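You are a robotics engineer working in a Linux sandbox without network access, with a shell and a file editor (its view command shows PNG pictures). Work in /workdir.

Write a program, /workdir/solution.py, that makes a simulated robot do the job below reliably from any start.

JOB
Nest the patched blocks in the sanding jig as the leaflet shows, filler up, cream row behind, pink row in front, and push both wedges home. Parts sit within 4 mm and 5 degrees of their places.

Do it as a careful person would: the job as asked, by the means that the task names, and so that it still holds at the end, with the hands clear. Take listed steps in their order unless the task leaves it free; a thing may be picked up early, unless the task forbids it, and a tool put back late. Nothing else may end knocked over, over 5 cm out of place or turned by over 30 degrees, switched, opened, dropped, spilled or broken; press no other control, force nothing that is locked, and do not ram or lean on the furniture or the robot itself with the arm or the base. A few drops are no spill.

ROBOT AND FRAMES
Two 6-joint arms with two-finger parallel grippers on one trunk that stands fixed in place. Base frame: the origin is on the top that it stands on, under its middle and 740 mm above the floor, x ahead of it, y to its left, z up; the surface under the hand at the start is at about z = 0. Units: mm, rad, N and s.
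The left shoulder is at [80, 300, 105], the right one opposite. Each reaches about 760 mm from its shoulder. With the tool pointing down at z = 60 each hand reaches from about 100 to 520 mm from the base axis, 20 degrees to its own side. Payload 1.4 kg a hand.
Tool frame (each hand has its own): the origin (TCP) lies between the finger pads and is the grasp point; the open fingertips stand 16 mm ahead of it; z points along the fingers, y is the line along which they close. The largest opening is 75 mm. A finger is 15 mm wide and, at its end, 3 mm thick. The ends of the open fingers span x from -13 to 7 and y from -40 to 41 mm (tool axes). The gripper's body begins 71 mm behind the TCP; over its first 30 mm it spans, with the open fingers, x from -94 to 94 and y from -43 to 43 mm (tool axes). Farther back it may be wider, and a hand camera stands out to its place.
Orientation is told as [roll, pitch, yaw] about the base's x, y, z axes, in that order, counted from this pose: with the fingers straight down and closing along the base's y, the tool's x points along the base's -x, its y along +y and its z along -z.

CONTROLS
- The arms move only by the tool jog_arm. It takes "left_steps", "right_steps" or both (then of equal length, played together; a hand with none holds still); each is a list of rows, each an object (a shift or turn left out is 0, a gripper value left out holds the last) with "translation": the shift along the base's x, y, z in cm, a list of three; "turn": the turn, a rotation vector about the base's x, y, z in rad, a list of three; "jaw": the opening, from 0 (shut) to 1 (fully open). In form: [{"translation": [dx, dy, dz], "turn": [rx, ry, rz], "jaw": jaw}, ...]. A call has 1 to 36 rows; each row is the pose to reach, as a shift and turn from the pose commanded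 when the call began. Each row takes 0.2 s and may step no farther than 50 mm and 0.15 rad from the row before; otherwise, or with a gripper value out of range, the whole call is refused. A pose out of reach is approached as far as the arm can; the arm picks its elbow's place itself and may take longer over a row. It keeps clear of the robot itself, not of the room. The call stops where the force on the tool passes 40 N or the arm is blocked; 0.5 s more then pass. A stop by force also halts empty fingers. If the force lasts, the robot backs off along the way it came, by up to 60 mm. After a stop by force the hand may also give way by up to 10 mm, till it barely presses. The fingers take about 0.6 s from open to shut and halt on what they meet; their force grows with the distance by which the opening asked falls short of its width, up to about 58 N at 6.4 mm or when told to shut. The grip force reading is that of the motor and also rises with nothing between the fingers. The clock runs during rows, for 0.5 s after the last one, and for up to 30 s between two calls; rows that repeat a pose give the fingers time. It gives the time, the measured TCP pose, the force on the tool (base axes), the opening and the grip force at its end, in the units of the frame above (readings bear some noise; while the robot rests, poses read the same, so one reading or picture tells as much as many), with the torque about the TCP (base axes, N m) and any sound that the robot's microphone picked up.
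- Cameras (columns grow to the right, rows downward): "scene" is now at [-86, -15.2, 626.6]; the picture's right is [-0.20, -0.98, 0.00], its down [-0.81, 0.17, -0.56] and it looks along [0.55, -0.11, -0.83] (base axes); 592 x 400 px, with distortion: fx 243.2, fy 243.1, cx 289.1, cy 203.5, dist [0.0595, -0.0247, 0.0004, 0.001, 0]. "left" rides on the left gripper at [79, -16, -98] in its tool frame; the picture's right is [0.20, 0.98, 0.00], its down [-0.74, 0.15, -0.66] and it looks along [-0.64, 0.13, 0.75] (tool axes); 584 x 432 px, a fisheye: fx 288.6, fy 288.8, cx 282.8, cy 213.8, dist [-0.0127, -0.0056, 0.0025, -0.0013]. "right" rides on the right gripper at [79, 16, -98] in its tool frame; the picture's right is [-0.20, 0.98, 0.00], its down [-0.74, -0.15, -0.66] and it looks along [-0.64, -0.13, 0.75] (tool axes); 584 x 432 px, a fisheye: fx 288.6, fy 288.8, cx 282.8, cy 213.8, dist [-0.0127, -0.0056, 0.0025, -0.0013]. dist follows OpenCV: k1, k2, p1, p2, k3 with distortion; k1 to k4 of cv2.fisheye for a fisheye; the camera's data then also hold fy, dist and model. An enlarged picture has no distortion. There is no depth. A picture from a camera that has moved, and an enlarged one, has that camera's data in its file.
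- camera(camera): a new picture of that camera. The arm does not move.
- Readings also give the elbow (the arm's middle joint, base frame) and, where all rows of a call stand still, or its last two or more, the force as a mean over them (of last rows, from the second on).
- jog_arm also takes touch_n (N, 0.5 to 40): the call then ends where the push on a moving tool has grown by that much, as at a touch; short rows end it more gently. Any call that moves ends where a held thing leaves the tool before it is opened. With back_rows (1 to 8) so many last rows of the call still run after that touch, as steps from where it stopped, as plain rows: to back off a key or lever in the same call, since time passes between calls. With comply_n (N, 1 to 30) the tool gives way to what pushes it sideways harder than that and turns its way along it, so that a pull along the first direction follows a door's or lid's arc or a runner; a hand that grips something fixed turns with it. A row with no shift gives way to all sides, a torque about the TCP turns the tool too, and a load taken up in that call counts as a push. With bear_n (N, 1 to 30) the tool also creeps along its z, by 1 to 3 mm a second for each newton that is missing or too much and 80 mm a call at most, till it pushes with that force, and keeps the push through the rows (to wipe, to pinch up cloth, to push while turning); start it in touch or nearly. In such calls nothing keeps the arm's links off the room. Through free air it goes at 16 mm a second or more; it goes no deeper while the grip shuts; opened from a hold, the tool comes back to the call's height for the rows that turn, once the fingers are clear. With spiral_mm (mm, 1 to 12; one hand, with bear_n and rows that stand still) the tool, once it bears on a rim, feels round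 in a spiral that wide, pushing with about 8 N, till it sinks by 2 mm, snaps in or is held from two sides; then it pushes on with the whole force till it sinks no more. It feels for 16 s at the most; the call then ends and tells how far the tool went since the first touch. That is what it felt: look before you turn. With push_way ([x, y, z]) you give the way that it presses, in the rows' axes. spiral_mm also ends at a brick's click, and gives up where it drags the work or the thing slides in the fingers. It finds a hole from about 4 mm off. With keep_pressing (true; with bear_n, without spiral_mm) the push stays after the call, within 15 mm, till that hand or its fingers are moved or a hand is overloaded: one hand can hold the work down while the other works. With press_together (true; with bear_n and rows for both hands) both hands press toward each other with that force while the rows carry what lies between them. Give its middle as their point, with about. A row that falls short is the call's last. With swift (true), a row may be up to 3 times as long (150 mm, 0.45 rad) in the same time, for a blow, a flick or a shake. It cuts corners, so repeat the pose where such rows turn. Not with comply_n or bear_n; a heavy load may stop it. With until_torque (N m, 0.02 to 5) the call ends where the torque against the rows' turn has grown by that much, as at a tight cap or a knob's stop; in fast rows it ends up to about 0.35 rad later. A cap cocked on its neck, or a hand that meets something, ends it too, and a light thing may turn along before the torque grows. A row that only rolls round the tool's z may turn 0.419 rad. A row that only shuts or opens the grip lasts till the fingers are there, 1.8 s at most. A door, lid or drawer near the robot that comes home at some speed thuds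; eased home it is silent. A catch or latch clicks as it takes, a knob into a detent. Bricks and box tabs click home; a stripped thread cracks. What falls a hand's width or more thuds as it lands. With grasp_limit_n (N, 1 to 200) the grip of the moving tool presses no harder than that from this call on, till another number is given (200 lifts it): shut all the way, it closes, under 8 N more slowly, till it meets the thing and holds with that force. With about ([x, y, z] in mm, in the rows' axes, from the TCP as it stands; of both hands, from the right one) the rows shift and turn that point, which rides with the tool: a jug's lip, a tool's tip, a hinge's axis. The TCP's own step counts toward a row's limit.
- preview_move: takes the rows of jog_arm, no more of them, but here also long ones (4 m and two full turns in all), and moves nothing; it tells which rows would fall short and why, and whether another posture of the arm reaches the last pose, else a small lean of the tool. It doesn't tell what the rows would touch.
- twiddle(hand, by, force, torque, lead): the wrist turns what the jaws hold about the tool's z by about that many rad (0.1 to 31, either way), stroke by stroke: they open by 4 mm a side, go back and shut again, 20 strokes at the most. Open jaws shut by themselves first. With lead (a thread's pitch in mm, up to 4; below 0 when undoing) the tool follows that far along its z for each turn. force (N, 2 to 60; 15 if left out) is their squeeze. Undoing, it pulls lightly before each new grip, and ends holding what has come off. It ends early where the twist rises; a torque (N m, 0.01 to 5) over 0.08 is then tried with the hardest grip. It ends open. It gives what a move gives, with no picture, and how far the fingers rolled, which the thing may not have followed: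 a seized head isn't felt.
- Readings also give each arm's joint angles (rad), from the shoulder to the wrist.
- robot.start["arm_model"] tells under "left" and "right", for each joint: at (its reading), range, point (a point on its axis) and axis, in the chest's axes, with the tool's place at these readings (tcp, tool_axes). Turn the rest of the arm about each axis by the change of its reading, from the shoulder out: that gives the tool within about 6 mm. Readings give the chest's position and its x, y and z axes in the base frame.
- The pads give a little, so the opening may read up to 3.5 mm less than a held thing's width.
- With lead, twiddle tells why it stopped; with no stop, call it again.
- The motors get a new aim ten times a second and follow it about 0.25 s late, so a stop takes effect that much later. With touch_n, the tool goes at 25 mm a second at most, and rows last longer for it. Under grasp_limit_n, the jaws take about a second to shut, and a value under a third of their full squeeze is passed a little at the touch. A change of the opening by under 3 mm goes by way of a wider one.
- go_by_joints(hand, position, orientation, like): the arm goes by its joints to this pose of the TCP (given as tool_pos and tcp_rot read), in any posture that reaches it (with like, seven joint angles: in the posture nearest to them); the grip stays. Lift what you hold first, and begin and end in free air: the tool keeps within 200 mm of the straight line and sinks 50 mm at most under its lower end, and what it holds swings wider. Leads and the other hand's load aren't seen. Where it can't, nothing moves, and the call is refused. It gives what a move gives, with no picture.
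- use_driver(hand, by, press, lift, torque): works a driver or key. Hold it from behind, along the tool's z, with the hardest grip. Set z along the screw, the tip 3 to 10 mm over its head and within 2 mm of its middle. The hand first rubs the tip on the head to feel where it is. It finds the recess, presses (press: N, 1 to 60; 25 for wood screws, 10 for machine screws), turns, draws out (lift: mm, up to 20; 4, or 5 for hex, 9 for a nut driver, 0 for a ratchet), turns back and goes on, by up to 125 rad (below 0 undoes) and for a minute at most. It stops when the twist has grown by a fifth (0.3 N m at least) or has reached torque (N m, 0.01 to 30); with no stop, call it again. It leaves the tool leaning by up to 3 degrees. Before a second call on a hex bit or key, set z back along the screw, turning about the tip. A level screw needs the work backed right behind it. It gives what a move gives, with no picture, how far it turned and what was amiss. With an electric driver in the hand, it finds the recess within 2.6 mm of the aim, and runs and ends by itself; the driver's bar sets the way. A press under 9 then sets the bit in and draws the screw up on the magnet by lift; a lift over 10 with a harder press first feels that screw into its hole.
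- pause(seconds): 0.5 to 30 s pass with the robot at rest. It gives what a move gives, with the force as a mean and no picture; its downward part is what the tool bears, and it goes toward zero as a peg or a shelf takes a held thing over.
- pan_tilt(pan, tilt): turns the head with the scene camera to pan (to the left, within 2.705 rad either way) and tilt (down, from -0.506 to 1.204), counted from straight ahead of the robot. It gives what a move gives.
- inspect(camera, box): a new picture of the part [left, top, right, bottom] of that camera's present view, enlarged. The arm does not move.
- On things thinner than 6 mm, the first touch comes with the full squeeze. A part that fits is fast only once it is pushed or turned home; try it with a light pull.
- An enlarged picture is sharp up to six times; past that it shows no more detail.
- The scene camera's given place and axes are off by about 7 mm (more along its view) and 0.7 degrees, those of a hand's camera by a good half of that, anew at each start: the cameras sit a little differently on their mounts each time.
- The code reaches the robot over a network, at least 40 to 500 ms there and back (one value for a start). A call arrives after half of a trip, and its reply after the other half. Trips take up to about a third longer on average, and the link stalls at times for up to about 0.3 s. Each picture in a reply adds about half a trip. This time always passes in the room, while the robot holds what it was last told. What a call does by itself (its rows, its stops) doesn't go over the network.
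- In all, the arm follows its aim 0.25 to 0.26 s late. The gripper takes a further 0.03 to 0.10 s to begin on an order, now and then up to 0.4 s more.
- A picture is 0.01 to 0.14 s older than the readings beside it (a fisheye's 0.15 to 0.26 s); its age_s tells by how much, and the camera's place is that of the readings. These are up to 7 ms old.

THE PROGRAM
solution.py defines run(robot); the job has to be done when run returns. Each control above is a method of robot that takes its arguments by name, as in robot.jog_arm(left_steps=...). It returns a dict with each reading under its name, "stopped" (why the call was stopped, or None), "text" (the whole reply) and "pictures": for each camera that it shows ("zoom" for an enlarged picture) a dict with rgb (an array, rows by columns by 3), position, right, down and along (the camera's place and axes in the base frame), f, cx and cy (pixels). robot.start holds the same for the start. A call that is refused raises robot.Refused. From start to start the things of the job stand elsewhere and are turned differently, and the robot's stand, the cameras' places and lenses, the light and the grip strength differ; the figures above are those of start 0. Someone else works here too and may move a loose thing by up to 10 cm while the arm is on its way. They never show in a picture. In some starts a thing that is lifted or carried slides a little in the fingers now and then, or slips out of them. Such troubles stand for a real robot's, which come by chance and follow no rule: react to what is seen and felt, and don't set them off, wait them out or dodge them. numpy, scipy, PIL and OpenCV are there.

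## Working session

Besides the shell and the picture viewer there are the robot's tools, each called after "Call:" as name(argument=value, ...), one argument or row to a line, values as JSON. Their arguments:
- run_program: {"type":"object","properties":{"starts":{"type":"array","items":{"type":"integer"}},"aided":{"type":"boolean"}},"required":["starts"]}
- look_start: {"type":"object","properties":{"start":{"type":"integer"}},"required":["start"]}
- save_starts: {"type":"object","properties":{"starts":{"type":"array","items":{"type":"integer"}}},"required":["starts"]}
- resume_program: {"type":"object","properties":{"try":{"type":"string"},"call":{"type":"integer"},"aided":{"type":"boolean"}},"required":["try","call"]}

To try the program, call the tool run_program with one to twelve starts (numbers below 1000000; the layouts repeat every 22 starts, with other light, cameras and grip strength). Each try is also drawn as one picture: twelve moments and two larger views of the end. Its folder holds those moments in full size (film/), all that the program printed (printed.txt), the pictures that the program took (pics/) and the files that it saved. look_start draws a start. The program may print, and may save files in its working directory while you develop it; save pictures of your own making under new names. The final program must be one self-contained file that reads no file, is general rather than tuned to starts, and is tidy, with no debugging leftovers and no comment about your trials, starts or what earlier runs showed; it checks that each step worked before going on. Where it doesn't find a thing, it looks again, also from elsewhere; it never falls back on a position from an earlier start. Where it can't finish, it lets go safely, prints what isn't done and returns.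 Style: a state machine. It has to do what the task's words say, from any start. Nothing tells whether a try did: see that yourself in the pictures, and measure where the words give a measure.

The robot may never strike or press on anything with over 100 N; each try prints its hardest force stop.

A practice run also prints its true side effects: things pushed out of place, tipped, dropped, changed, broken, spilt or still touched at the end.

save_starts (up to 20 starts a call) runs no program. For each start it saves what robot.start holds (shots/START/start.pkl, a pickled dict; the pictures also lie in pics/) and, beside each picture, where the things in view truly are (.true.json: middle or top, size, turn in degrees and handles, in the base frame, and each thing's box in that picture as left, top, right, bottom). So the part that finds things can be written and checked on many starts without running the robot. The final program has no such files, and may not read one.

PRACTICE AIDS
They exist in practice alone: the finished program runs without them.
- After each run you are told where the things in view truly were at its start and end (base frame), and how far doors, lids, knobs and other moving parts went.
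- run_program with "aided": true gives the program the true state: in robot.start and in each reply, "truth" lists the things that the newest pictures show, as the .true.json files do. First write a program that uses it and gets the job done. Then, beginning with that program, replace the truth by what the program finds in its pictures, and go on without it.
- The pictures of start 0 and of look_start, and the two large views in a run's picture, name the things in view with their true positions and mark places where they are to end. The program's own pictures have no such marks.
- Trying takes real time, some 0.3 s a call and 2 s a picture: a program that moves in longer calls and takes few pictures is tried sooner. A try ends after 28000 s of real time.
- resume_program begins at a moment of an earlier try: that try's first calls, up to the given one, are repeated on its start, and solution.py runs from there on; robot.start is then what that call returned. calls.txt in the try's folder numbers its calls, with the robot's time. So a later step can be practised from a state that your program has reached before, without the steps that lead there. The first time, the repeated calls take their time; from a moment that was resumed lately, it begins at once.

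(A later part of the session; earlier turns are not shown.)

```bash
cd /workdir && cat src/g_plan.py
```

```text
from f_scene import *


# ---------------------------------------------------------------- planning

LEANS = np.arange(-50, 51, 5) * DEG
RADII = (None, 400, 300, 210, 170)  # at which a hand may swing round its arm's base; None is its own
CARRY = 44.0            # height of a carried part's underside
OVER_JIG = 57.0         # the same above the jig
HOVER = 1.2             # a part is let go this far above the board, so that it slides freely till then


def lowest_at(tool, z):
    """The tool, raised or lowered so that the lowest point of its fingers is at that height."""
    return raised(tool, z - apply(tool, FINGERS[1].corners)[:, 2].min())


class Grip:
    """A way to hold a part: the tool's pose in the part's frame, and how awkward that is."""

    def __init__(self, shape, station, bite, flip, lean):
        x, y, self.width, off_centre = station
        pads = shift(x, y) @ turn(z=flip) @ turn(y=lean) @ DOWN
        self.pose, self.bite = lowest_at(pads @ shift(1.5, 0, 4 - TIP), shape.height - bite), bite
        self.cost = off_centre + (lean / (25 * DEG)) ** 2


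# Stations are x and y on the part, its width there, and a cost for being off its middle.
STATIONS = {BLOCK: [(0, 0, 35.8, 0)], BAR: [(x, 0, 20, abs(x) / 30) for x in (0, -35, 35, -70, 70)],
            WEDGE: [(42, 0, 38, 0), (8, 8.2, 21.7, 1)]}
BITES = {BLOCK: (8.5, 16), BAR: (12, 13), WEDGE: (10, 14)}      # how far down the fingers hold: in the jig, elsewhere


@cache
def grips_on(shape, deep=False, aside=0.0):
    return [Grip(shape, (x + aside, *rest), BITES[shape][deep], flip, lean)
            for x, *rest in STATIONS[shape] for flip in (0, np.pi) for lean in LEANS]


def overshot(slide):
    """The slide, lengthened by what the joints' friction and play swallow."""
    length = np.linalg.norm(slide)
    return slide * (1 + min(1.0, 1.5 / length)) if length else slide


def parked_tool(side):
    return from_polar(side, [2.4 * side, 335, 125, 0, 0, -0.15])


def parked_body(side):
    return hand_of(parked_tool(side), WIDEST) + links_of(side, joints_for(side, parked_tool(side)))


def within_reach(arm, place):
    """The polar place, drawn toward the middle of the arm's reach as far as it needs."""
    drawn = place + np.outer(np.arange(0, 200, 10) * np.sign(380 - place[1]), [0, 1, 0, 0, 0, 0])
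    return drawn[np.argmax(arm.room(from_polar(arm.side, drawn)) > 0.05)]


def above(arm, tool, height):
    return from_polar(arm.side, within_reach(arm, polar(arm.side, raised(tool, height))))


def polar_line(side, a, b):
    count = int(np.abs((b - a) * [max(a[1], b[1]), 1, 1, 200, 200, 200]).max() / 18) + 1
    return list(from_polar(side, np.linspace(a, b, count + 1)[1:]))


def mishaps(poses, tools, height):
    """How many of the poses lie near each of the tool poses, above or below it by up to that height."""
    count = np.zeros(np.shape(tools)[:-2])
    for pose in poses:
        offsets = (tools - pose)[..., :3, 3] / [20, 20, height]
        cosine = ((tools * pose)[..., :3, :3].sum((-1, -2)) - 1) / 2
        count += (np.linalg.norm(offsets, axis=-1) < 1) & (cosine > np.cos(12 * DEG))
    return count


def is_clear(arm, tools, opening, obstacles, margin, held=None):
    """Whether the arm reaches all the poses and keeps off the obstacles and off itself."""
    tools = np.asarray(tools)
    if arm.room(tools).min() < 0.025 or margin > 4 and mishaps(arm.barred, tools, 20).any():
        return False
    hand = hand_of(np.eye(4), opening)
    fingers = np.vstack([thing.skin() for thing in hand[:2] + [held] * bool(held)])
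    body = np.vstack([thing.skin() for thing in hand[2:]])
    for points, gap in ((fingers, margin), (body, margin + 4)):
        if clearance(swept(tools, points), obstacles, gap) < gap:
            return False
    links = [links_of(arm.side, q) for q in arm.joints(tools)]
    if clearance(np.vstack([link.skin() for own in links for link in own[1:]]), obstacles, margin + 8) < margin + 8:
        return False
    whole = np.vstack([fingers, body])
    return all(clearance(apply(tool, whole), own[:2], 20) >= margin + 4 for tool, own in zip(tools, links))


def route(arm, start, goal, opening, obstacles, held=None, radii=RADII, margin=5):
    """Legs that lead up, round the arm's base and down to the goal; a held part stays level if it can."""
    @cache
    def leg(p, q):
        return polar_line(arm.side, np.array(p), np.array(q))

    @cache
    def is_free(p, q, gap):
        return is_clear(arm, leg(p, q), opening, obstacles, gap, held)

    a, b = tuple(polar(arm.side, start)), tuple(polar(arm.side, goal))
    turnings = (a[3:], b[3:]), (b[3:], b[3:]), (a[3:], a[3:]), ((a[3], 0, 0), (b[3], 0, 0))
    for height in max(a[2], b[2], 0 if held else 90) + np.array([0, 18, 45, 100, 180]):
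        up, over = (tuple(within_reach(arm, np.r_[end[:2], height, end[3:]])) for end in (a, b))
        if not all(is_free(*span) for span in ((over, over, margin), (up, up, margin), (a, up, -4), (over, b, 0))):
            continue
        for (early, late), radius in product(turnings, radii):
            marks = [up, (a[0], radius or up[1], height, *early), (b[0], radius or over[1], height, *late), over]
            spans = list(zip(marks, marks[1:]))
            if all(arm.room(leg(*span)).min() > 0.025 for span in spans) and all(
                    is_free(*span, margin) for span in spans):
                return [leg(p, q) for p, q in [(a, up), *spans, (over, b)] if p != q] or [[goal]]
    return None


def grip_costs(arm, poses, grips, lift):
    """How awkward each grip is on a part at each of the poses; infinite where the arm can't."""
    tools = np.asarray(poses)[..., None, :, :] @ np.array([grip.pose for grip in grips])
    room = np.minimum(arm.room(tools), arm.room(raised(tools, lift)))
    costs = 0.06 / np.maximum(room, 0.06) + [grip.cost / 2 for grip in grips] + 3 * mishaps(arm.shunned, tools, 150)
    return np.where((room > 0.06) & (costs < 9), costs, np.inf)


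class Transfer:
    """One part taken by one arm to a goal: a place in the jig, or a spot on the table."""

    def __init__(self, arm, part, grip, goal, place=None):
        self.arm, self.part, self.grip, self.goal, self.place = arm, part, grip, goal, place
        self.opening = grip.width + 16
        self.release = grip.width + (6 if place and place.push else 13)

    def way_in(self):
        """The tool's poses from where it looks at the part down to where it grips."""
        tool = self.part.pose @ self.grip.pose
        return [above(self.arm, tool, CARRY), raised(tool, self.grip.bite + 6), tool]

    def way_down(self):
        """The tool's poses from where it looks at the goal down to where it lets go."""
        tool = self.goal @ (inverse(self.arm.held.pose) if self.arm.held else self.grip.pose)
        return [raised(tool, OVER_JIG - BOARD if self.place else CARRY), tool]


class Stroke:
    """Shut fingers that come down on or beside a part and slide it: to a place in the jig, or along the table."""

    def __init__(self, arm, part, tools, place=None):
        self.arm, self.part, self.place = arm, part, place
        self.relative = [inverse(part.pose) @ tool for tool in tools]

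    def tools(self):
        return [self.part.pose @ pose for pose in self.relative]


STROKE_STEP, STROKE_GAP = 5.0, 5.0
STROKE_LENGTHS = np.arange(1, 21) * STROKE_STEP
STROKE_AXES = np.array([turn(y=-lean) @ turn(z=twist) @ DOWN for lean, twist in lattice(
    np.r_[0, 10, -10, 20, -20, 30, -30, 40:71:5] * DEG, [np.pi / 2, -np.pi / 2, 0])])


class Slide:
    """How a part moves, in its own frame, under a finger that goes straight on and doesn't slip on it.

    Pushed at a side, the part turns as the friction on the table lets it; pressed on its top, it just goes along.
    """

    def __init__(self, shape, contact, way, inward=None):
        self.contact, self.way, self.inward, self.on_top = contact, way, inward, inward is None
        spoke = (contact - shape.inside.mean(0)) * [1, 1, 0]
        sluggishness = shape.inside.var(0).sum() + spoke @ spoke
        self.poses, pose = [], np.eye(4)
        for _ in STROKE_LENGTHS:
            axes = pose[:3, :3]
            spin = np.cross(axes @ spoke, way) / sluggishness * (not self.on_top)
            force = way - np.cross(spin, axes @ spoke)
            if self.on_top or force @ axes @ inward > 0.8 * np.linalg.norm(force):
                pose = nudged(pose @ shift(*contact), STROKE_STEP * np.r_[way, spin]) @ shift(*-contact)
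            self.poses.append(pose)

    def starts(self, pose, bearing):
        """Tool poses, the most upright first, with the shut fingers just short of the contact."""
        contact, starts = apply(pose, self.contact), []
        blade = np.vstack([finger.shape.rim for finger in fingers_of(np.eye(4), 0)])
        for axes in turn(z=bearing) @ STROKE_AXES:
            for depth in (4,) if self.on_top else (16, 9, 5):
                tool = lowest_at(axes, contact[2] - depth)
                low = apply(tool, blade)
                low = low[low[:, 2] < (low[:, 2].min() + 1 if self.on_top else contact[2])]
                inward = np.zeros(3) if self.on_top else pose[:3, :3] @ self.inward
                front = np.average(low, 0, np.exp((low - low.mean(0)) @ inward / 1.5))
                starts.append(shift(*(contact - front - STROKE_GAP * inward)[:2]) @ tool)
        return np.array(starts)


@cache
def side_slides(shape):
    edges = zip(shape.points[shape.weights == 1], shape.sides[shape.weights == 1, 1])
    edges = [(point, -normal) for point, normal in edges
             if np.linalg.norm(shape.corners - point, axis=1).min() > 5][::2 + 3 * (shape is BAR)]
    return [Slide(shape, point, apply(turn(z=angle), inward), inward)
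            for point, inward in edges for angle in np.arange(-45, 46, 15) * DEG]


@cache
def top_slides(shape):
    """The finger presses so far back on the top that the part won't tip."""
    spots = shape.inside[(shape.gap(shape.inside) < -6) & (np.abs(shape.inside[:, 0]) < 45)][::3]
    ways = [apply(turn(z=angle), [1, 0, 0]) for angle in np.arange(24) * 15 * DEG]
    return [Slide(shape, np.r_[spot[:2], shape.height], way) for spot in spots for way in ways
            if shape.gap(spot + 22 * way) < 0 and abs(np.cross(spot - shape.inside.mean(0), way)[2]) < 12]


class Planner:
    """Chooses which arm takes which part, and how."""

    def __init__(self, scene):
        self.scene, self.arms = scene, scene.rig.arms

    def next_move(self, places):
        """The move that comes next on the way to filling the first of the places that are left."""
        scene, place = self.scene, places[0]
        for part in scene.parts:
            if scene.is_lined_up(part, place) and (move := self.push(part, place)):
                return move
        astray = [part for part in scene.spare() if not scene.is_loose(part)
                  and not any(scene.is_lined_up(part, later) for later in places[1:])]
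        for part in sorted(astray, key=lambda part: apart(scene.on_jig(part), place.pose)[0]):
            if move := part.kind == place.kind and self.direct(part, place) or self.staged(part):
                return move
        if len(places) > len(PLACES) - 3 and (move := self.gathering(places)):
            return move
        parts = [part for part in scene.parts if part.kind == place.kind and scene.is_loose(part)]
        parts = self.ranked(parts, [later for later in places if later.kind == place.kind])
        for plan, part in product((self.direct, self.staged), parts):
            if move := plan(part, place):
                return move
        parts.sort(key=lambda part: self.hardship(part, part.pose))
        return next(filter(None, map(self.easing, parts)), None)

    def obstacles(self, arm, but=None):
        return self.scene.obstacles(but) + parked_body(-arm.side)

    def goals(self, place):
        goal = self.scene.jig.pose @ place.release
        return [goal, goal @ turn(z=np.pi)] if place.kind == "bar" else [goal]

    def can_come(self, arm, tool, opening):
        return route(arm, parked_tool(arm.side), tool, opening, self.obstacles(arm))

    def can_pick(self, move):
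        """Whether the fingers get down beside the part; narrows their opening as far as that needs."""
        hover, near, tool = move.way_in()
        for play, margin in ((16, 2), (10, 1.5), (5, 0.3)):
            move.opening = move.grip.width + play
            if is_clear(move.arm, line(hover, near, 15) + line(near, tool, 8), move.opening,
                        self.obstacles(move.arm, move.part), margin):
                return True
        return False

    def can_put(self, move, margin=0.3):
        return is_clear(move.arm, line(*move.way_down(), 15), move.release, self.obstacles(move.arm, move.part), margin)

    def can_carry(self, move):
        held = move.part.at(inverse(move.grip.pose))
        return self.can_come(move.arm, move.way_in()[0], move.opening) and route(
            move.arm, move.way_in()[0], move.way_down()[0], move.grip.width, self.obstacles(move.arm, move.part), held)

    def direct_ways(self, part, place):
        """The transfers of the part straight to the place that the arms reach, with their costs, best first."""
        grips, ways = grips_on(part.shape, aside=place.aside), []
        for arm in self.arms:
            for goal in self.goals(place):
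                costs = grip_costs(arm, part.pose, grips, 16) + grip_costs(arm, goal, grips, OVER_JIG - BOARD)
                ways += [(cost, Transfer(arm, part, grip, goal, place)) for cost, grip in zip(costs, grips) if cost < 9]
        return sorted(ways, key=lambda way: way[0])

    def ranked(self, parts, places):
        """The parts in the order that suits the first place, given that the others need parts too."""
        if len(parts) < 2:
            return parts
        costs = np.array([[min([cost for cost, _ in self.direct_ways(part, place)], default=4) for place in places]
                          for part in parts]).clip(0, 4)

        def total(k):
            rest = np.delete(costs, k, 0)[:, 1:]
            return costs[k, 0] + rest[linear_sum_assignment(rest)].sum()

        return [parts[k] for k in sorted(range(len(parts)), key=total)]

    def direct(self, part, place):
        fit = (move for _, move in self.direct_ways(part, place) if self.can_pick(move) and self.can_put(move))
        return next((move for move, _ in zip(fit, range(3)) if self.can_carry(move)), None)

    def free_spots(self, part, keep_free=()):
        """Poses on the table where the part would lie well clear of everything."""
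        spots = lattice(np.arange(-420, 61, 35), np.arange(-490, 491, 35), np.arange(12) * 30 * DEG)
        poses = np.array([self.scene.jig.pose @ planar(*spot) for spot in spots])
        points = swept(poses, part.shape.foot)
        free = apply(inverse(self.scene.jig.pose), points)[:, 0] > -480
        for thing in self.scene.things(but=part) + STAND + list(keep_free):
            near = np.flatnonzero(np.linalg.norm(points - thing.pose[:3, 3], axis=1) < thing.shape.radius + 40)
            free[near] &= thing.gap(points[near]) > (45 if thing in STAND else 30)
        return poses[free.reshape(len(poses), -1).all(1)]

    def staged(self, part, place=None, keep_free=()):
        """A transfer to a handy spot on the table; with a place, to one from which it goes there directly."""
        spots = self.free_spots(part, keep_free)
        costs = np.linalg.norm(spots[:, :3, 3] - part.pose[:3, 3], axis=1) / 400 + self.hardship(part, spots) / 25
        if place:
            costs = costs + self.onward_costs(part, spots, place)
        grips = grips_on(part.shape, self.scene.is_loose(part))
        ways = []
        for arm in self.arms:
            picks = grip_costs(arm, part.pose, grips, 22)
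            usable = [k for k in np.argsort(picks) if picks[k] < 9]
            usable = (k for k in usable if self.can_pick(Transfer(arm, part, grips[k], None)))
            for k, _ in zip(usable, range(6)):
                totals = costs + picks[k] + grip_costs(arm, spots, grips[k:k + 1], CARRY)[:, 0]
                ways += [(totals[n], Transfer(arm, part, grips[k], spots[n])) for n in np.argsort(totals)[:12]]
        for cost, move in sorted(ways, key=lambda way: way[0])[:30]:
            if cost < np.inf and self.can_put(move) and (not place or self.leads_on(move, place)) and self.can_carry(move):
                return move
        return None

    def onward_costs(self, part, spots, place):
        grips, costs = grips_on(part.shape, aside=place.aside), np.full(len(spots), np.inf)
        for arm in self.arms:
            for goal in self.goals(place):
                puts = grip_costs(arm, goal, grips, OVER_JIG - BOARD)
                usable = (k for k in np.argsort(puts)
                          if puts[k] < 9 and self.can_put(Transfer(arm, part, grips[k], goal, place)))
                for k, _ in zip(usable, range(4)):
                    costs = np.minimum(costs, puts[k] + 2 * grip_costs(arm, spots, grips[k:k + 1], CARRY)[:, 0])
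        return costs

    def leads_on(self, move, place):
        """Whether the part could go straight to the place after the transfer."""
        pose, move.part.pose = move.part.pose, move.goal
        onward = self.direct(move.part, place)
        move.part.pose = pose
        return onward

    def unloading(self, move):
        """The transfer, turned toward a spot on the table that suits the way the part is held now."""
        arm = move.arm
        spots = self.free_spots(move.part)
        tools = spots @ inverse(arm.held.pose)
        costs = np.linalg.norm(spots[:, :3, 3] - arm.tool[:3, 3], axis=1) + 100 * np.abs(
            arm.joints(tools)[:, 5] - arm.joints(arm.tool)[5])
        costs[~(np.minimum(arm.room(tools), arm.room(raised(tools, CARRY))) > 0.08)] = np.inf
        for k in np.argsort(costs)[:20]:
            new = Transfer(arm, move.part, move.grip, spots[k])
            if self.can_put(new) and route(arm, arm.tool, new.way_down()[0], arm.opening, self.obstacles(arm), arm.held):
                return new
        return None

    # ------------------------------------------------------------ parts that the fingers don't get round

    def nearest_arm(self, part):
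        return min(self.arms, key=lambda arm: np.linalg.norm(part.pose[:3, 3] - arm_base(arm.side)))

    def distance(self, part):
        return np.linalg.norm(part.pose[:3, 3] - arm_base(self.nearest_arm(part).side))

    def gaps(self, part, poses, points, limit):
        """For the part at each of the poses, how far these points of it are from all else, up to the limit."""
        points = swept(poses.reshape(-1, 4, 4), np.array(points, float))
        gaps = np.full(len(points), float(limit))
        for thing in self.scene.things(but=part) + STAND:
            near = np.linalg.norm(points - thing.pose[:3, 3], axis=1) < thing.shape.radius + limit
            if near.any():
                gaps[near] = np.minimum(gaps[near], thing.gap(points[near]))
        return gaps.reshape(*poses.shape[:-2], -1).min(-1)

    def hardship(self, part, poses):
        """About how many mm the part lacks, at each of the poses, to lie where fingers easily get round it."""
        offsets = poses[..., None, :3, 3] - [arm_base(arm.side) for arm in self.arms]
        radius = np.linalg.norm(offsets, axis=-1)
        lengthwise = np.abs((offsets * poses[..., None, :3, 0]).sum(-1)) / radius
        reach = np.maximum(radius - 460 - 150 * lengthwise, 200 - radius).clip(0) + 0.2 * np.abs(radius - 340)
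        x, y, width, _ = STATIONS[part.shape][0]
        beside = self.gaps(part, poses, [(x, y + side * (width / 2 + 6), 20) for side in (1, -1)], 12)
        return reach.min(-1) + 4 * (12 - beside) + 0.5 * (110 - self.gaps(part, poses, [(x, y, 150)], 110))

    def lane(self, part):
        """The part at poses along the straight way into the nearest arm's easy reach."""
        offset, radius = part.pose[:3, 3] - arm_base(self.nearest_arm(part).side), self.distance(part)
        end = shift(*offset * (np.clip(radius, 230, 520) / radius - 1)) @ part.pose
        return [part.at(pose) for pose in [part.pose] + line(part.pose, end, 25)]

    def gathering(self, places):
        """A move that fetches a far part while the jig is still low enough to reach over."""
        far = [part for part in self.scene.parts if self.scene.is_loose(part) and self.distance(part) > 570]
        lanes = {part: self.lane(part) for part in far}
        for part in sorted(far, key=self.distance):
            place = next((place for place in places[::-1] if place.kind == part.kind), None)
            keep_free = [thing for other in far if other is not part for thing in lanes[other]]
            if move := self.staged(part, place, keep_free) or self.staged(part, None, keep_free) or self.easing(part):
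                return move
        return None

    def easing(self, part):
        """A move that makes a part easier to pick up: another one is taken out of its way, or it is slid."""
        lane = self.lane(part)
        points = np.vstack([thing.skin() for thing in lane])
        blockers = [other for other in self.scene.parts
                    if other is not part and self.scene.is_loose(other) and other.least_gap(points, 22) < 22]
        blockers.sort(key=lambda other: self.hardship(other, other.pose))
        for other in blockers:
            if move := self.staged(other, keep_free=lane):
                return move
        return next(filter(None, map(self.stroke, [part] + blockers)), None)

    def stroke(self, part):
        """The stroke that leaves a loose part handiest; pressing on its top is the last resort."""
        outline = part.shape.foot
        least = self.gaps(part, part.pose, outline, 10) - 1
        for slides in (side_slides(part.shape), top_slides(part.shape)):
            poses = part.pose @ np.array([slide.poses for slide in slides])
            gains = self.hardship(part, part.pose) - self.hardship(part, poses) - 0.05 * STROKE_LENGTHS
            gains[np.maximum.accumulate(self.gaps(part, poses, outline, 10) < least, axis=1)] = 0
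            for k in np.argsort(-gains.max(1)):
                if gains[k].max() < 6:
                    break
                if stroke := self.stroke_for(part, slides[k], STROKE_LENGTHS[gains[k].argmax()]):
                    stroke.expected = poses[k, gains[k].argmax()]  #dev
                    return stroke
        return None

    def stroke_for(self, part, slide, length):
        arm = self.nearest_arm(part)
        starts = slide.starts(part.pose, polar(arm.side, part.pose @ DOWN)[0])
        ends = shift(*(length + STROKE_GAP) * (part.pose[:3, :3] @ slide.way)) @ starts
        usable = (np.minimum(arm.room(starts), arm.room(ends)) > 0.04) & (mishaps(arm.shunned, starts, 150) == 0)
        for start, end in list(zip(starts[usable], ends[usable]))[:9]:
            hover = above(arm, start, 35)
            down = line(hover, raised(start, 20), 10) + line(raised(start, 20), start, 10)
            if is_clear(arm, down + line(start, end, 15), 0, self.obstacles(arm, part), 2) and (
                    slide.on_top or is_clear(arm, down, 0, [part], 0)) and self.can_come(arm, hover, 0):
                return Stroke(arm, part, [hover, start, end])
        return None

    def viewpoints(self):
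        """Arms and tool poses from which a hand's camera sees spots worth a look, with those spots, best first."""
        scene, found = self.scene, []
        for arm in self.arms:
            for bearing, radius, twist in lattice(np.arange(-1.2, 2.3, 0.35), [250, 400], [-1.4, -0.7, 0, 0.7, 1.4]):
                tool = from_polar(arm.side, [bearing * arm.side, radius, 120, twist, 0, 0])
                rays = apply(inverse(tool @ arm.mount), scene.cells)
                seen = (np.abs(rays[:, 0]) < 0.7 * rays[:, 2]) & (np.abs(rays[:, 1] / rays[:, 2] + 0.05) < 0.3)
                seen &= np.linalg.norm(rays, axis=1) < 380
                if scene.unseen[seen].sum() > 0.4:
                    found.append((arm, tool, seen))
        return sorted(found, key=lambda view: -scene.unseen[view[2]].sum())

    # ------------------------------------------------------------ the last millimetres

    def entry(self, load, goal, seen_way):
        """The poses through which a held part goes from above the jig to its goal."""
        if load.shape is BAR:
            end = np.sign(goal[:3, 0] @ seen_way)       # the end that the camera sees goes in first
            tilted = [goal @ shift(x * end, 0, z - BOARD) @ turn(y=2 * DEG * end)
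                      for x, z in ((-4.5, OVER_JIG - 3), (-4.5, 31), (2, 31))]
            return tilted + [goal @ shift(1.5 * end, 0, 6), raised(goal, HOVER)]
        if load.shape is WEDGE:
            return [raised(goal, OVER_JIG - BOARD), raised(goal, HOVER)]
        movable = [part for part in self.scene.parts if apart(part.pose, goal)[0] < 60 + part.shape.radius]
        outline = apply(goal, BLOCK.rim[BLOCK.rim[:, 2] == FOOT] + [0, 0, 8])
        offsets = lattice(np.arange(-8, 8.1, 0.5), np.arange(-8, 8.1, 0.5), [0]) @ goal[:3, :3].T
        points = outline + offsets[:, None]
        from_parts = np.min([part.gap(points).min(1) for part in movable] + [np.full(len(offsets), 9)], axis=0)
        from_jig, far = self.scene.jig.gap(points).min(1), np.linalg.norm(offsets, axis=1)
        upper = offsets[np.argmax(np.minimum(from_parts, 3.5) - 0.15 * far)]
        lower = offsets[np.argmax(np.minimum(np.minimum(from_jig, 2.5), from_parts + 1.8) - 0.15 * far)]
        trace("entry", upper @ self.scene.jig.pose[:3, :3], lower @ self.scene.jig.pose[:3, :3], np.max(np.minimum(from_parts, 3.5)))  #dev
        past, home = upper + overshot(lower - upper), lower + overshot(-lower)
        return [shift(*offset[:2], z - BOARD) @ goal for offset, z in (
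            (upper, OVER_JIG - 3), (upper, FENCE + 2), (past, FENCE + 2), (lower, BOARD + 2), (home, BOARD + HOVER))]

    def push(self, part, place):
        """The stroke that pushes a lined-up part to its place and a little beyond."""
        way, jig = np.r_[place.push, 0.0], self.scene.jig.pose
        home = place.pose[:3, 3] + {BAR: (-10, 0, 0), WEDGE: (-2, -50, 0)}[part.shape]
        left = -(self.scene.miss(part, place.pose)[:3] @ way)
        ways = []
        for flip, lean, side_lean in lattice([0, np.pi], LEANS[2:-2], [0, -15 * DEG, 15 * DEG]):
            tips = shift(*home) @ turn(z=np.arctan2(way[1], way[0]) + np.pi / 2 + flip) @ turn(y=lean) @ turn(x=side_lean)
            tool = lowest_at(tips @ DOWN @ shift(1.5, 0, 6 - TIP), BOARD + 7)
            before, end = (jig @ shift(*way * mm) @ tool for mm in (-left - 11, -5))
            tools = [raised(before, 34), before, end]
            for arm in self.arms:
                room = arm.room(tools).min()
                if room > 0.06:
                    ways.append((0.06 / room + (lean ** 2 + 4 * side_lean ** 2) / (25 * DEG) ** 2, arm, tools))
        for _, arm, tools in sorted(ways, key=lambda way: way[0]):
            if is_clear(arm, line(*tools[:2], 10), 0, self.obstacles(arm), 1) and is_clear(
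                    arm, line(*tools[1:], 10), 0, self.obstacles(arm, part), 1) and self.can_come(arm, tools[0], 0):
                return Stroke(arm, part, tools, place)
        return None
```

```bash
cd /workdir && cat src/f_scene.py src/e_arm.py
```

```text
from e_arm import *


# ---------------------------------------------------------------- what lies where

PINKISH = 0.035
ROUGHLY, CLOSELY = (6.5, 8 * DEG), (3.8, 4.5 * DEG)     # how a part sits in its place before and after clamping


class Scene:
    """The jig, the leaflet and the parts, as last seen."""

    def __init__(self, rig):
        self.rig = rig
        self.jig = self.leaflet = None
        self.parts, self.misfits = [], []   # misfits lie near their places, but not near enough
        self.changed = False                # whether a part has gone from where it lay since the last survey
        self.camera_error = np.eye(4)
        self.cells = self.unseen = None     # spots on the bench, and how much each is worth a look

    def things(self, but=None):
        return [thing for thing in [self.jig, self.leaflet] + self.parts if thing and thing is not but]

    def obstacles(self, but=None):
        wall = [Thing("wall", WALL, self.jig.pose)] if self.jig else []
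        return self.things(but) + wall + STAND + [TABLE]

    def bench(self):
        return Area(self.jig.pose, (-520, 230), (-600, 600))

    def board(self):
        return Area(self.jig.pose, (-260, 80), (-260, 260))

    def missing(self, shape):
        kinds = [kind for kind in COUNTS if SHAPES[kind] is shape]
        return sum(COUNTS[kind] for kind in kinds) - sum(part.shape is shape for part in self.parts)

    # ------------------------------------------------------------ the head's camera

    def head_view(self, box=None):
        view = self.rig.view("scene", box)
        view.pose = view.told @ self.camera_error
        view.mask_out(self.rig.bodies(), 1)
        return view

    def close_up(self, whole, points):
        """An enlarged picture of the part of the whole view that holds the points."""
        pixels = whole.project(points)
        size = np.array(whole.rgb.shape[1::-1])
        half = size * np.clip((np.ptp(pixels, axis=0) / size).max() * 1.06, 1 / 6, 1) / 2
        middle = np.clip((pixels.min(0) + pixels.max(0)) / 2, half, size - half)
        return self.head_view([*(middle - half), *(middle + half)])

    def tiles(self, whole):
        """Enlarged pictures that cover the bench."""
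        pixels = whole.project(self.bench().grid(20, 20)).reshape(-1, 2)
        pixels = pixels[whole.usable(pixels)]
        size = np.array(whole.rgb.shape[1::-1]) / 2.8
        low, high = pixels.min(0), pixels.max(0)
        counts = np.ceil((high - low - 6) / (size - 6)).astype(int)
        corners = lattice(*[np.linspace(a, max(a, b - s), n) for a, b, s, n in zip(low, high, size, counts)])
        views = []
        for corner in corners:
            inside = ((pixels >= corner) & (pixels <= corner + size)).all(1)
            if inside.sum() > 15:
                views.append(self.head_view([*corner, *np.minimum(corner + size, whole.rgb.shape[1::-1])]))
                pixels = pixels[~inside]
        return views

    def find_jig(self, whole):
        """Finds the jig, and from its known size how the head's camera really sits."""
        note_table_tone(whole, Area(np.eye(4), (0, 550), (-450, 450)), [])
        for pose in candidates([whole], JIG, Area(np.eye(4), (50, 800), (-650, 650)), 0, 3, pitch=4.0):
            jig = Thing("jig", JIG, pose)
            fit_thing([whole], jig, [], spread(5, 0.001, 0.001, 2), (3, 2, 2))
            view = self.close_up(whole, apply(jig.pose, JIG.corners))
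            fit_camera([view], [[jig]], [], spread(8, 10, 1, 1), (10, 8, 6, 4, 3, 2, 2), view.told)
            share = agreement([view], [jig])[0]
            trace("jig", xyw(jig.pose), share, step_between(view.told, view.pose) * U)  #dev
            if share > 0.55:
                self.jig, self.camera_error = jig, inverse(view.told) @ view.pose
                whole.pose = whole.told @ self.camera_error
                return True
        return False

    def find_leaflet(self, whole):
        fits = []
        for y in (-140, -70, 0, 70, 140):
            leaflet = Thing("leaflet", LEAFLET, self.jig.pose @ shift(130, y))
            trials = lattice(np.arange(-60, 61, 5), np.arange(-50, 51, 5), [0], [0], [0], np.arange(-14, 15) * DEG)
            trials[:, :2] = trials[:, :2] @ self.jig.pose[:2, :2].T
            leaflet.pose = nudged(leaflet.pose, best_steps(whole, [leaflet], [], leaflet.pose[:3, 3], trials, blur=1)[0])
            fit_thing([whole], leaflet, [], spread(10, 0.001, 0.001, 3), (5, 4, 3, 2, 2))
            fits.append((agreement([whole], [leaflet])[0], leaflet))
        share, leaflet = max(fits, key=lambda fit: fit[0])
        trace("leaflet", xyw(inverse(self.jig.pose) @ leaflet.pose), [round(f[0], 2) for f in fits])  #dev
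        if share > 0.5:
            self.leaflet = leaflet

    # ------------------------------------------------------------ the parts

    def name(self, views, part):
        """Gives the part its kind by the tone of its top, if that shows and suits its shape."""
        tones = top_tones(views, part, self.things(but=part))
        if len(tones) >= 6 and likeness(tones, part.shape).mean() > 0.4:
            part.redness = np.median(tones[:, 0])
            part.kind = {BAR: "bar", WEDGE: "wedge", BLOCK: "pink" if part.redness > PINKISH else "cream"}[part.shape]

    def sort_blocks(self):
        """With all blocks in sight and falling into two halves by tone, the redder half is pink."""
        blocks = sorted((part for part in self.parts if part.shape is BLOCK), key=lambda part: part.redness)
        if not self.missing(BLOCK) and np.diff([block.redness for block in blocks]).argmax() == COUNTS["cream"] - 1:
            for k, block in enumerate(blocks):
                block.kind = "cream" if k < COUNTS["cream"] else "pink"
            trace("redness", np.array([block.redness for block in blocks]))  #dev

    def overlaps(self, part):
        return clearance(part.skin(), self.things(but=part), 1) < -4 or clearance(
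            apply(part.pose, part.shape.skin * [0.9, 0.4, 0] + [0, 0, 10]), self.things(but=part), 1) < -2

    def floor_at(self, pose):
        return BOARD if self.jig.gap(np.r_[pose[:2, 3], 1]) < 0 else 0.0

    def fit_lying(self, views, part):
        """Fits a part that lies flat. Returns the share of its edges borne out and the weight of all."""
        others = self.things(but=part)
        fit_thing(views, part, others, LYING, (4, 3, 2, 2))
        if part.shape is BAR:
            slid = [part.at(part.pose @ shift(x)) for x in np.arange(-120, 121, 4)]
            part.pose = max(slid, key=lambda bar: np.prod(agreement(views, [bar], others))).pose
            fit_thing(views, part, others, LYING, (4, 3, 2, 2))
        return agreement(views, [part], others)

    def find_parts(self, views, area, floor=0.0):
        """Looks in the views for the parts that are missing."""
        for shape in (BAR, WEDGE, BLOCK):
            if not self.missing(shape):
                continue
            found = []
            for pose in candidates(views, shape, area, floor, COUNTS["pink"] * 2 * (shape is BLOCK) + 6):
                part = Thing(None, shape, pose)
                own = in_sight(views, part)
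                if own and self.floor_at(pose) == floor and not self.overlaps(part):
                    found.append((*self.fit_lying(own, part), part, own))
            for share, shown, part, own in sorted(found, key=lambda fit: -fit[0] ** 4 * fit[1]):
                if share > 0.8 and shown > 30 and self.missing(shape) and not self.overlaps(part):
                    self.name(own, part)
                    if part.kind:
                        self.parts.append(part)
                if share > 0.6 and (part.kind or not self.overlaps(part)): trace("part", part.kind, xyw(self.on_jig(part)), floor, share, shown)  #dev
        self.sort_blocks()

    def track(self, views, part):
        """Refits a known part. Returns whether the views show it there, or None if they show too little."""
        own, others = in_sight(views, part), self.things(but=part)
        if not own:
            return None
        trial = part.at(part.pose)
        fit_thing(own, trial, others, LYING)
        share, shown = agreement(own, [trial], others)
        trace("track", part.kind, xyw(self.on_jig(trial)), xyw(trial.pose) - xyw(part.pose), share, shown)  #dev
        if shown < 30:
            return None
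        found = bool(share > 0.6 and self.jig.gap(apply(trial.pose, trial.shape.rim) + [0, 0, 2]).min() > -1.8)
        if found:
            part.pose = trial.pose
        return found

    def confirm(self, views, part):
        """Refits a part, afresh from its place if it has one, and forgets it if the views deny it."""
        found = self.track(views, part)
        for place in PLACES:
            if found is False and self.sits(part, place):
                twin = part.at(self.jig.pose @ place.pose)
                self.parts.remove(part)
                found = self.track(views, twin)
                self.parts.append(part)
                part.pose = twin.pose
        if found is False:
            self.forget(part)

    def forget(self, part):
        self.parts.remove(part)
        self.changed = True

    def put_down(self, part):
        self.parts.append(part)
        self.misfits = [other for other in self.misfits if other is not part]

    def survey(self):
        """Brings everything up to date with the head's camera. Returns whether the jig is in sight."""
        whole = self.head_view()
        if not self.jig and not self.find_jig(whole):
            return False
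        if not self.leaflet:
            self.find_leaflet(whole)
        views = self.tiles(whole)
        for view in views:
            note_table_tone(view, self.bench(), self.things())
        for part in list(self.parts):
            self.confirm(views, part)
        self.changed = False
        self.find_parts(views, self.bench())
        self.find_parts(views, self.board(), BOARD)
        self.cells = self.bench().grid(25, 15).reshape(-1, 3)
        seen = np.any([view.usable(view.project(self.cells)) for view in views], axis=0)
        self.unseen = np.where(seen, 0.03, 1.0) * (np.abs(apply(inverse(self.jig.pose), self.cells)[:, 1]) < 540)
        return True

    def inspect(self):
        """Refits the parts in the jig in enlarged pictures, and notes those that sit too loosely."""
        whole = self.head_view()
        views = [self.close_up(whole, apply(self.jig.pose, prism(box(-165, 25, y - 105, y + 105), 0, FENCE)).reshape(-1, 3))
                 for y in (-95, 95)]
        for part in [part for part in self.parts if not self.is_loose(part)]:
            self.confirm(views, part)
        self.misfits = []
        self.misfits = [part for place in PLACES
                        if not place.push and (part := self.occupant(place)) and not self.is_home(place)]

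    def look(self, arm, sure=True, moved=None):
        """Takes a picture with the hand's camera, finds the hand from it, and checks the parts near by."""
        view = arm.snap()
        robot = self.rig.other(arm).body() + arm.body()[4:6]
        located = arm.locate(view, [self.jig] + [part for part in self.parts if part is not moved], self.things() + robot)
        if sure and not located:
            raise Trouble(f"the {arm.name} hand's camera doesn't show what was expected")
        view.mask_out(robot)
        for part in [part for part in self.parts if located and part is not moved]:
            if apart(part.pose, arm.tool)[0] < 90 + part.shape.radius:
                if not self.is_loose(part):
                    self.track([view], part)
                else:
                    share, shown = agreement([view], [part], self.things())
                    self.changed |= bool(share < 0.4 and shown > 50)
        return view

    def look_for_parts(self, arm):
        view = self.look(arm, sure=False)
        ahead = view.pose[:3, 3] + 200 * view.pose[:3, 2]
        area = Area(shift(*ahead[:2]), (-240, 240), (-240, 240))
        note_table_tone(view, area, self.things())
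        for floor in (0.0, BOARD):
            self.find_parts([view], area, floor)

    # ------------------------------------------------------------ parts and places

    def on_jig(self, part):
        return inverse(self.jig.pose) @ part.pose

    def is_loose(self, part):
        return bool(part.pose[2, 3] < BOARD / 2)

    def miss(self, part, pose):
        """The step from a pose in the jig's frame to the part, in that frame."""
        turns = (0, np.pi) if part.shape is BAR else (0,)
        steps = [step_between(pose @ turn(z=angle), self.on_jig(part)) for angle in turns]
        return min(steps, key=lambda step: np.linalg.norm(step[3:]))

    def sits(self, part, place, within=ROUGHLY):
        if part.kind != place.kind or part in self.misfits:
            return False
        miss = self.miss(part, place.pose)
        return np.linalg.norm(miss[:3]) < within[0] and np.linalg.norm(miss[3:]) < within[1]

    def occupant(self, place):
        return next((part for part in self.parts if self.sits(part, place)), None)

    def is_home(self, place):
        return any(self.sits(part, place, CLOSELY) for part in self.parts)

    def spare(self):
        """The parts that are in no place."""
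        return [part for part in self.parts if not any(self.sits(part, place) for place in PLACES)]

    def is_lined_up(self, part, place):
        """Whether the part lies on the board where a push takes it to the place."""
        if not place.push or part.kind != place.kind or self.is_loose(part):
            return False
        miss, way = self.miss(part, place.pose), np.r_[place.push, 0]
        along = miss[:3] @ way
        before, across, turned = {BAR: (20, 3, 4 * DEG), WEDGE: (85, 14, 12 * DEG)}[part.shape]
        return -before < along < 6 and np.linalg.norm(miss[:3] - along * way) < across and abs(miss[5]) < turned
from d_find import *


# ---------------------------------------------------------------- the arms

class Trouble(Exception):
    """A step did not come out as planned."""


ROW_MM, ROW_RAD, ROWS = 45.0, 0.13, 36

# What makes the true tool pose differ from the read one, as means and spreads: joint offsets,
# give under the hand's weight, the base against the scene, the tool against the wrist.
ERROR_MEAN = np.r_[np.zeros(6), -0.004, -0.001, -0.009, -0.02, np.zeros(12)]
ERROR_SPREAD = np.r_[0.01, 0.01, 0.008, 0.02, 0.035, 0.03, 0.002, 0.003, 0.004, 0.004,
                     9, 9, 2, 0.3 * DEG, DEG, DEG, 1, 1, 2, 0.3 * DEG, 0.3 * DEG, DEG]
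PLAY = spread(0.9, 0.6, 0.2, 0.2)
SLIDE = np.diag(np.square([1.5, 0.5, 1.5, 0.7 * DEG, 2 * DEG, 0.7 * DEG]))     # of a part between the pads


def error_slopes(side, reading):
    """How each of those errors nudges the tool."""
    q = joints_for(side, reading)
    frames = arm_frames(side, np.where(np.isnan(q), [0, 1.2, CRANK, 0.5, np.pi / 2, 0], q))
    point, axes = reading[:3, 3], reading[:3, :3]
    hinges = [frame[:3, k] * sign for frame, k, sign in zip(frames, (2, 1, 1, 1, 0, 2), (-side, 1, 1, 1, side, side))]
    joints = np.array([np.r_[np.cross(hinge, point - frame[:3, 3]), hinge] for hinge, frame in zip(hinges, frames)]).T
    load = (lever(axes @ [-25, 0, -95]) @ joints)[2, 1:5] / [300, 300, 100, 100]
    return np.hstack([joints, joints[:, 1:5] * load, lever(point - arm_base(side)), np.kron(np.eye(2), axes)])


class Rig:
    """The robot's calls; every reply brings both arms up to date."""

    def __init__(self, robot):
        self.robot = robot
        self.arms = [Arm(self, name, robot.start) for name in SIDES]

    def call(self, control, **arguments):
        try:
            reply = getattr(self.robot, control)(**arguments)
        except self.robot.Refused as refusal:
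            raise Trouble(f"{control} was refused: {refusal}") from refusal
        if "left_tool_pos" in reply:
            for arm in self.arms:
                arm.note(reply)
        return reply

    def view(self, camera, box=None):
        if box is None:
            return View(self.call("camera", camera=camera)["pictures"][camera])
        return View(self.call("inspect", camera=camera, box=[int(edge) for edge in box])["pictures"]["zoom"])

    def other(self, arm):
        return self.arms[arm is self.arms[0]]

    def bodies(self):
        return [thing for arm in self.arms for thing in arm.body()]


class Arm:
    """One arm. Its poses are true ones, as far as its camera has shown how its readings err."""

    def __init__(self, rig, name, start):
        self.rig, self.name, self.side = rig, name, SIDES[name]
        self.note(start)
        self.aim = self.reading
        self.mount = None
        self.errors, self.doubt = ERROR_MEAN.copy(), np.diag(ERROR_SPREAD ** 2)
        self.local_error = np.zeros(6)
        self.held = None    # the part between the fingers, posed in the tool's frame
        self.barred = []    # tool poses at which the robot would not go on
        self.shunned = []   # tool poses at which a step failed

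    def note(self, reply):
        self.reading = shift(*reply[self.name + "_tool_pos"])
        self.reading[:3, :3] = Rotation.from_euler("xyz", reply[self.name + "_tcp_rot"]).as_matrix() @ DOWN[:3, :3]
        self.opening = reply[self.name + "_opening"]

    def error_at(self, reading):
        return error_slopes(self.side, reading) @ self.errors + self.local_error

    @property
    def tool(self):
        return nudged(self.reading, self.error_at(self.reading))

    @property
    def load(self):
        """The held part, where it is now."""
        return self.held.at(self.tool @ self.held.pose)

    def lead(self, most):
        """How far the command is ahead of the soft arm, cut to so many mm."""
        return at_most(self.aim[:3, 3] - self.reading[:3, 3], most)

    def reading_for(self, tool):
        reading = tool
        for _ in range(3):
            reading = nudged(tool, -self.error_at(reading))
        return reading

    def joints(self, tools):
        """The true joint angles for one or many tool poses."""
        base = shift(*arm_base(self.side))
        base_error = nudged(base, self.errors[10:16]) @ inverse(base)
        return joints_for(self.side, inverse(base_error) @ tools @ inverse(nudged(np.eye(4), self.errors[16:])))

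    def room(self, tools):
        q = self.joints(np.asarray(tools))
        return np.minimum(room_in(q), room_in(q - self.errors[:6]))

    def body(self):
        return hand_of(self.tool, self.opening) + links_of(self.side, joints_for(self.side, self.reading))

    # ------------------------------------------------------------ moving

    def rows_along(self, start, path, pace):
        """Readings one row apart along the path, setting off and arriving gently."""
        poses = [start] + [self.reading_for(tool) for tool in path]
        steps = [step_between(a, b) for a, b in zip(poses, poses[1:])]
        lengths = [max(np.linalg.norm(s[:3]) / ROW_MM, np.linalg.norm(s[3:]) / ROW_RAD) / pace + 1e-6 for s in steps]
        marks = np.r_[0, np.cumsum(lengths)]
        count = int(marks[-1] + 1.5) + (2 if marks[-1] > 1 else 0)
        speeds = np.minimum(1, np.minimum(np.arange(count) + 1, np.arange(count, 0, -1) - 0.3) / 2.5)
        rows = []
        for mark in np.cumsum(speeds) / speeds.sum() * marks[-1]:
            k = min(np.searchsorted(marks, mark) - 1, len(steps) - 1)
            rows.append(nudged(poses[k], steps[k] * (mark - marks[k]) / lengths[k]))
        return rows

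    def send(self, rows, opening=None, **options):
        """Plays rows of readings. Returns why the arm was stopped, if it was."""
        while rows:
            now, rows = rows[:ROWS], rows[ROWS:]
            steps = [step_between(self.aim, row) for row in now]
            jaw = {} if opening is None else {"jaw": float(np.clip(opening / WIDEST, 0, 1))}
            steps = [{"translation": (step[:3] / 10).tolist(), "turn": step[3:].tolist(), **jaw} for step in steps]
            reply = self.rig.call("jog_arm", **{self.name + "_steps": steps}, **options)
            trace("send", self.name, len(now), opening, options, reply["stopped"] and reply["stopped"][:60], step_between(now[-1], self.reading) * U, reply[self.name + "_wrist_force"], self.opening)  #dev
            if "out of reach" in reply["text"]:
                self.aim = self.reading
                self.barred.append(self.tool)
                raise Trouble(f"the {self.name} arm doesn't reach")
            if reply["stopped"]:
                way = [pose for a, b in zip([self.aim] + now, now) for pose in line(a, b, 1)]
                self.aim = min(way, key=lambda pose: np.dot(apart(pose, self.reading), [1, 100]))
                return reply["stopped"]
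            self.aim = now[-1]
        return None

    def move(self, legs, opening=None, pace=1.0, **options):
        """Moves along legs, each a list of tool poses. Returns why the arm was stopped, if it was."""
        rows = [self.aim]
        for leg in legs:
            rows += self.rows_along(rows[-1], leg, pace)
        return self.send(rows[1:] + rows[-1:], opening, **options)

    def go(self, legs, opening=None, pace=1.0, **options):
        """A move that should meet nothing."""
        stopped = self.move(legs, opening, pace, **options)
        if stopped:
            raise Trouble(f"the {self.name} arm was stopped: {stopped}")
        if apart(self.aim, self.reading)[0] > 14:
            raise Trouble(f"the {self.name} arm is held back")

    def set_jaw(self, opening, **options):
        return self.send([self.aim] * 3, opening, **options)

    def relax(self, opening):
        """Opens the fingers, and takes back a sideways lead that would make the freed hand jump."""
        return self.send([shift(*(self.lead(2) - self.lead(30))[:2]) @ self.aim] * 3, opening)

    # ------------------------------------------------------------ the hand's camera

    def find_mount(self):
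        """Finds how the camera really sits from where it shows the fingers. Ends with them open."""
        views, fingers = [], []
        for opening in (30, WIDEST):
            self.set_jaw(opening)
            views.append(self.rig.view(self.name))
            fingers.append(fingers_of(np.eye(4), self.opening))
        views[0].pose = told = inverse(self.reading) @ views[-1].told
        trials = np.pad(lattice(*[np.arange(-12, 12.1, 1.5)] * 3), ((0, 0), (0, 3)))
        fits = []
        for step in best_steps(views[0], fingers[0], [], np.zeros(3), trials, 3, outline_only=True):
            views[0].pose = nudged(told, -step)
            fit_camera(views, fingers, [], spread(4, 4, 0.3, 0.3), prior=told, outline_only=True)
            shares = [agreement([view], own, outline_only=True)[0] for view, own in zip(views, fingers)]
            fits.append((np.mean(shares), views[0].pose))
        share, self.mount = max(fits, key=lambda fit: fit[0])
        trace("mount", self.name, share, step_between(told, self.mount) * U)  #dev
        return share > 0.5

    def snap(self):
        """A picture from the hand's camera, without the hand and what it holds, whose pose is brought up to date."""
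        view = self.rig.view(self.name)
        view.pose = self.mount
        view.mask_out(hand_of(np.eye(4), self.opening)[:3], 4)
        if self.held:
            self.fit_held(view)
            view.mask_out([self.held], 4)
        view.pose = self.tool @ self.mount
        return view

    def fit_held(self, view):
        held, before = self.held, self.held.pose
        to_part = lever(before[:3, 3] - [0, 0, TIP - 4])
        fits = []
        for scale in (1, 3, 8):
            covariance = to_part @ SLIDE @ np.diag([scale, 1, scale, 1, scale, 1]) ** 2 @ to_part.T
            held.pose = before
            for step in best_steps(view, [held], [], before[:3, 3], draws(covariance, 2000), 2):
                held.pose = nudged(before, step)
                fit_thing([view], held, [], covariance, prior=before)
                fits.append((agreement([view], [held])[0], held.pose))
            share, held.pose = max(fits, key=lambda fit: fit[0])
            if share > 0.8:
                break
        trace("held", share, scale, step_between(before, held.pose) * U)  #dev
        if share < 0.5:
            held.pose = before
            raise Trouble(f"the {self.name} hand's camera doesn't show the part in the fingers")

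    def locate(self, view, things, others):
        """Poses the hand's view among the things, and learns from it. Returns whether they fit."""
        slopes = error_slopes(self.side, self.reading)
        tool = nudged(self.reading, slopes @ self.errors)
        prior = tool @ self.mount
        to_camera = lever(prior[:3, 3] - tool[:3, 3])
        expected = slopes @ self.doubt @ slopes.T + PLAY
        covariance = to_camera @ expected @ to_camera.T
        view.pose = prior
        fits = []
        for step in best_steps(view, things, others, prior[:3, 3], draws(3 * covariance, 4000), 3, blur=2):
            view.pose = nudged(prior, -step)
            left = fit_camera([view], [things], others, 2 * covariance, (8, 5, 3, 2, 2), prior)
            fits.append((*agreement([view], things, others), view.pose, left))
            if fits[-1][0] > 0.7:
                break
        share, shown, view.pose, left = max(fits, key=lambda fit: fit[0])
        found = step_between(tool, view.pose @ inverse(self.mount))
        trace("locate", self.name, share, shown, found * U, "exp", np.sqrt(np.diag(expected))[:3], "left", np.sqrt(np.diag(left)) * U)  #dev
        if share < 0.45 or shown < 25:
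            view.pose = self.tool @ self.mount
            return False
        to_tool = np.linalg.inv(to_camera)
        gain = self.doubt @ slopes.T @ np.linalg.inv(expected)
        self.errors += gain @ found
        self.doubt -= gain @ (expected - to_tool @ left @ to_tool.T / 2) @ gain.T
        self.local_error = found - slopes @ gain @ found
        return True
```

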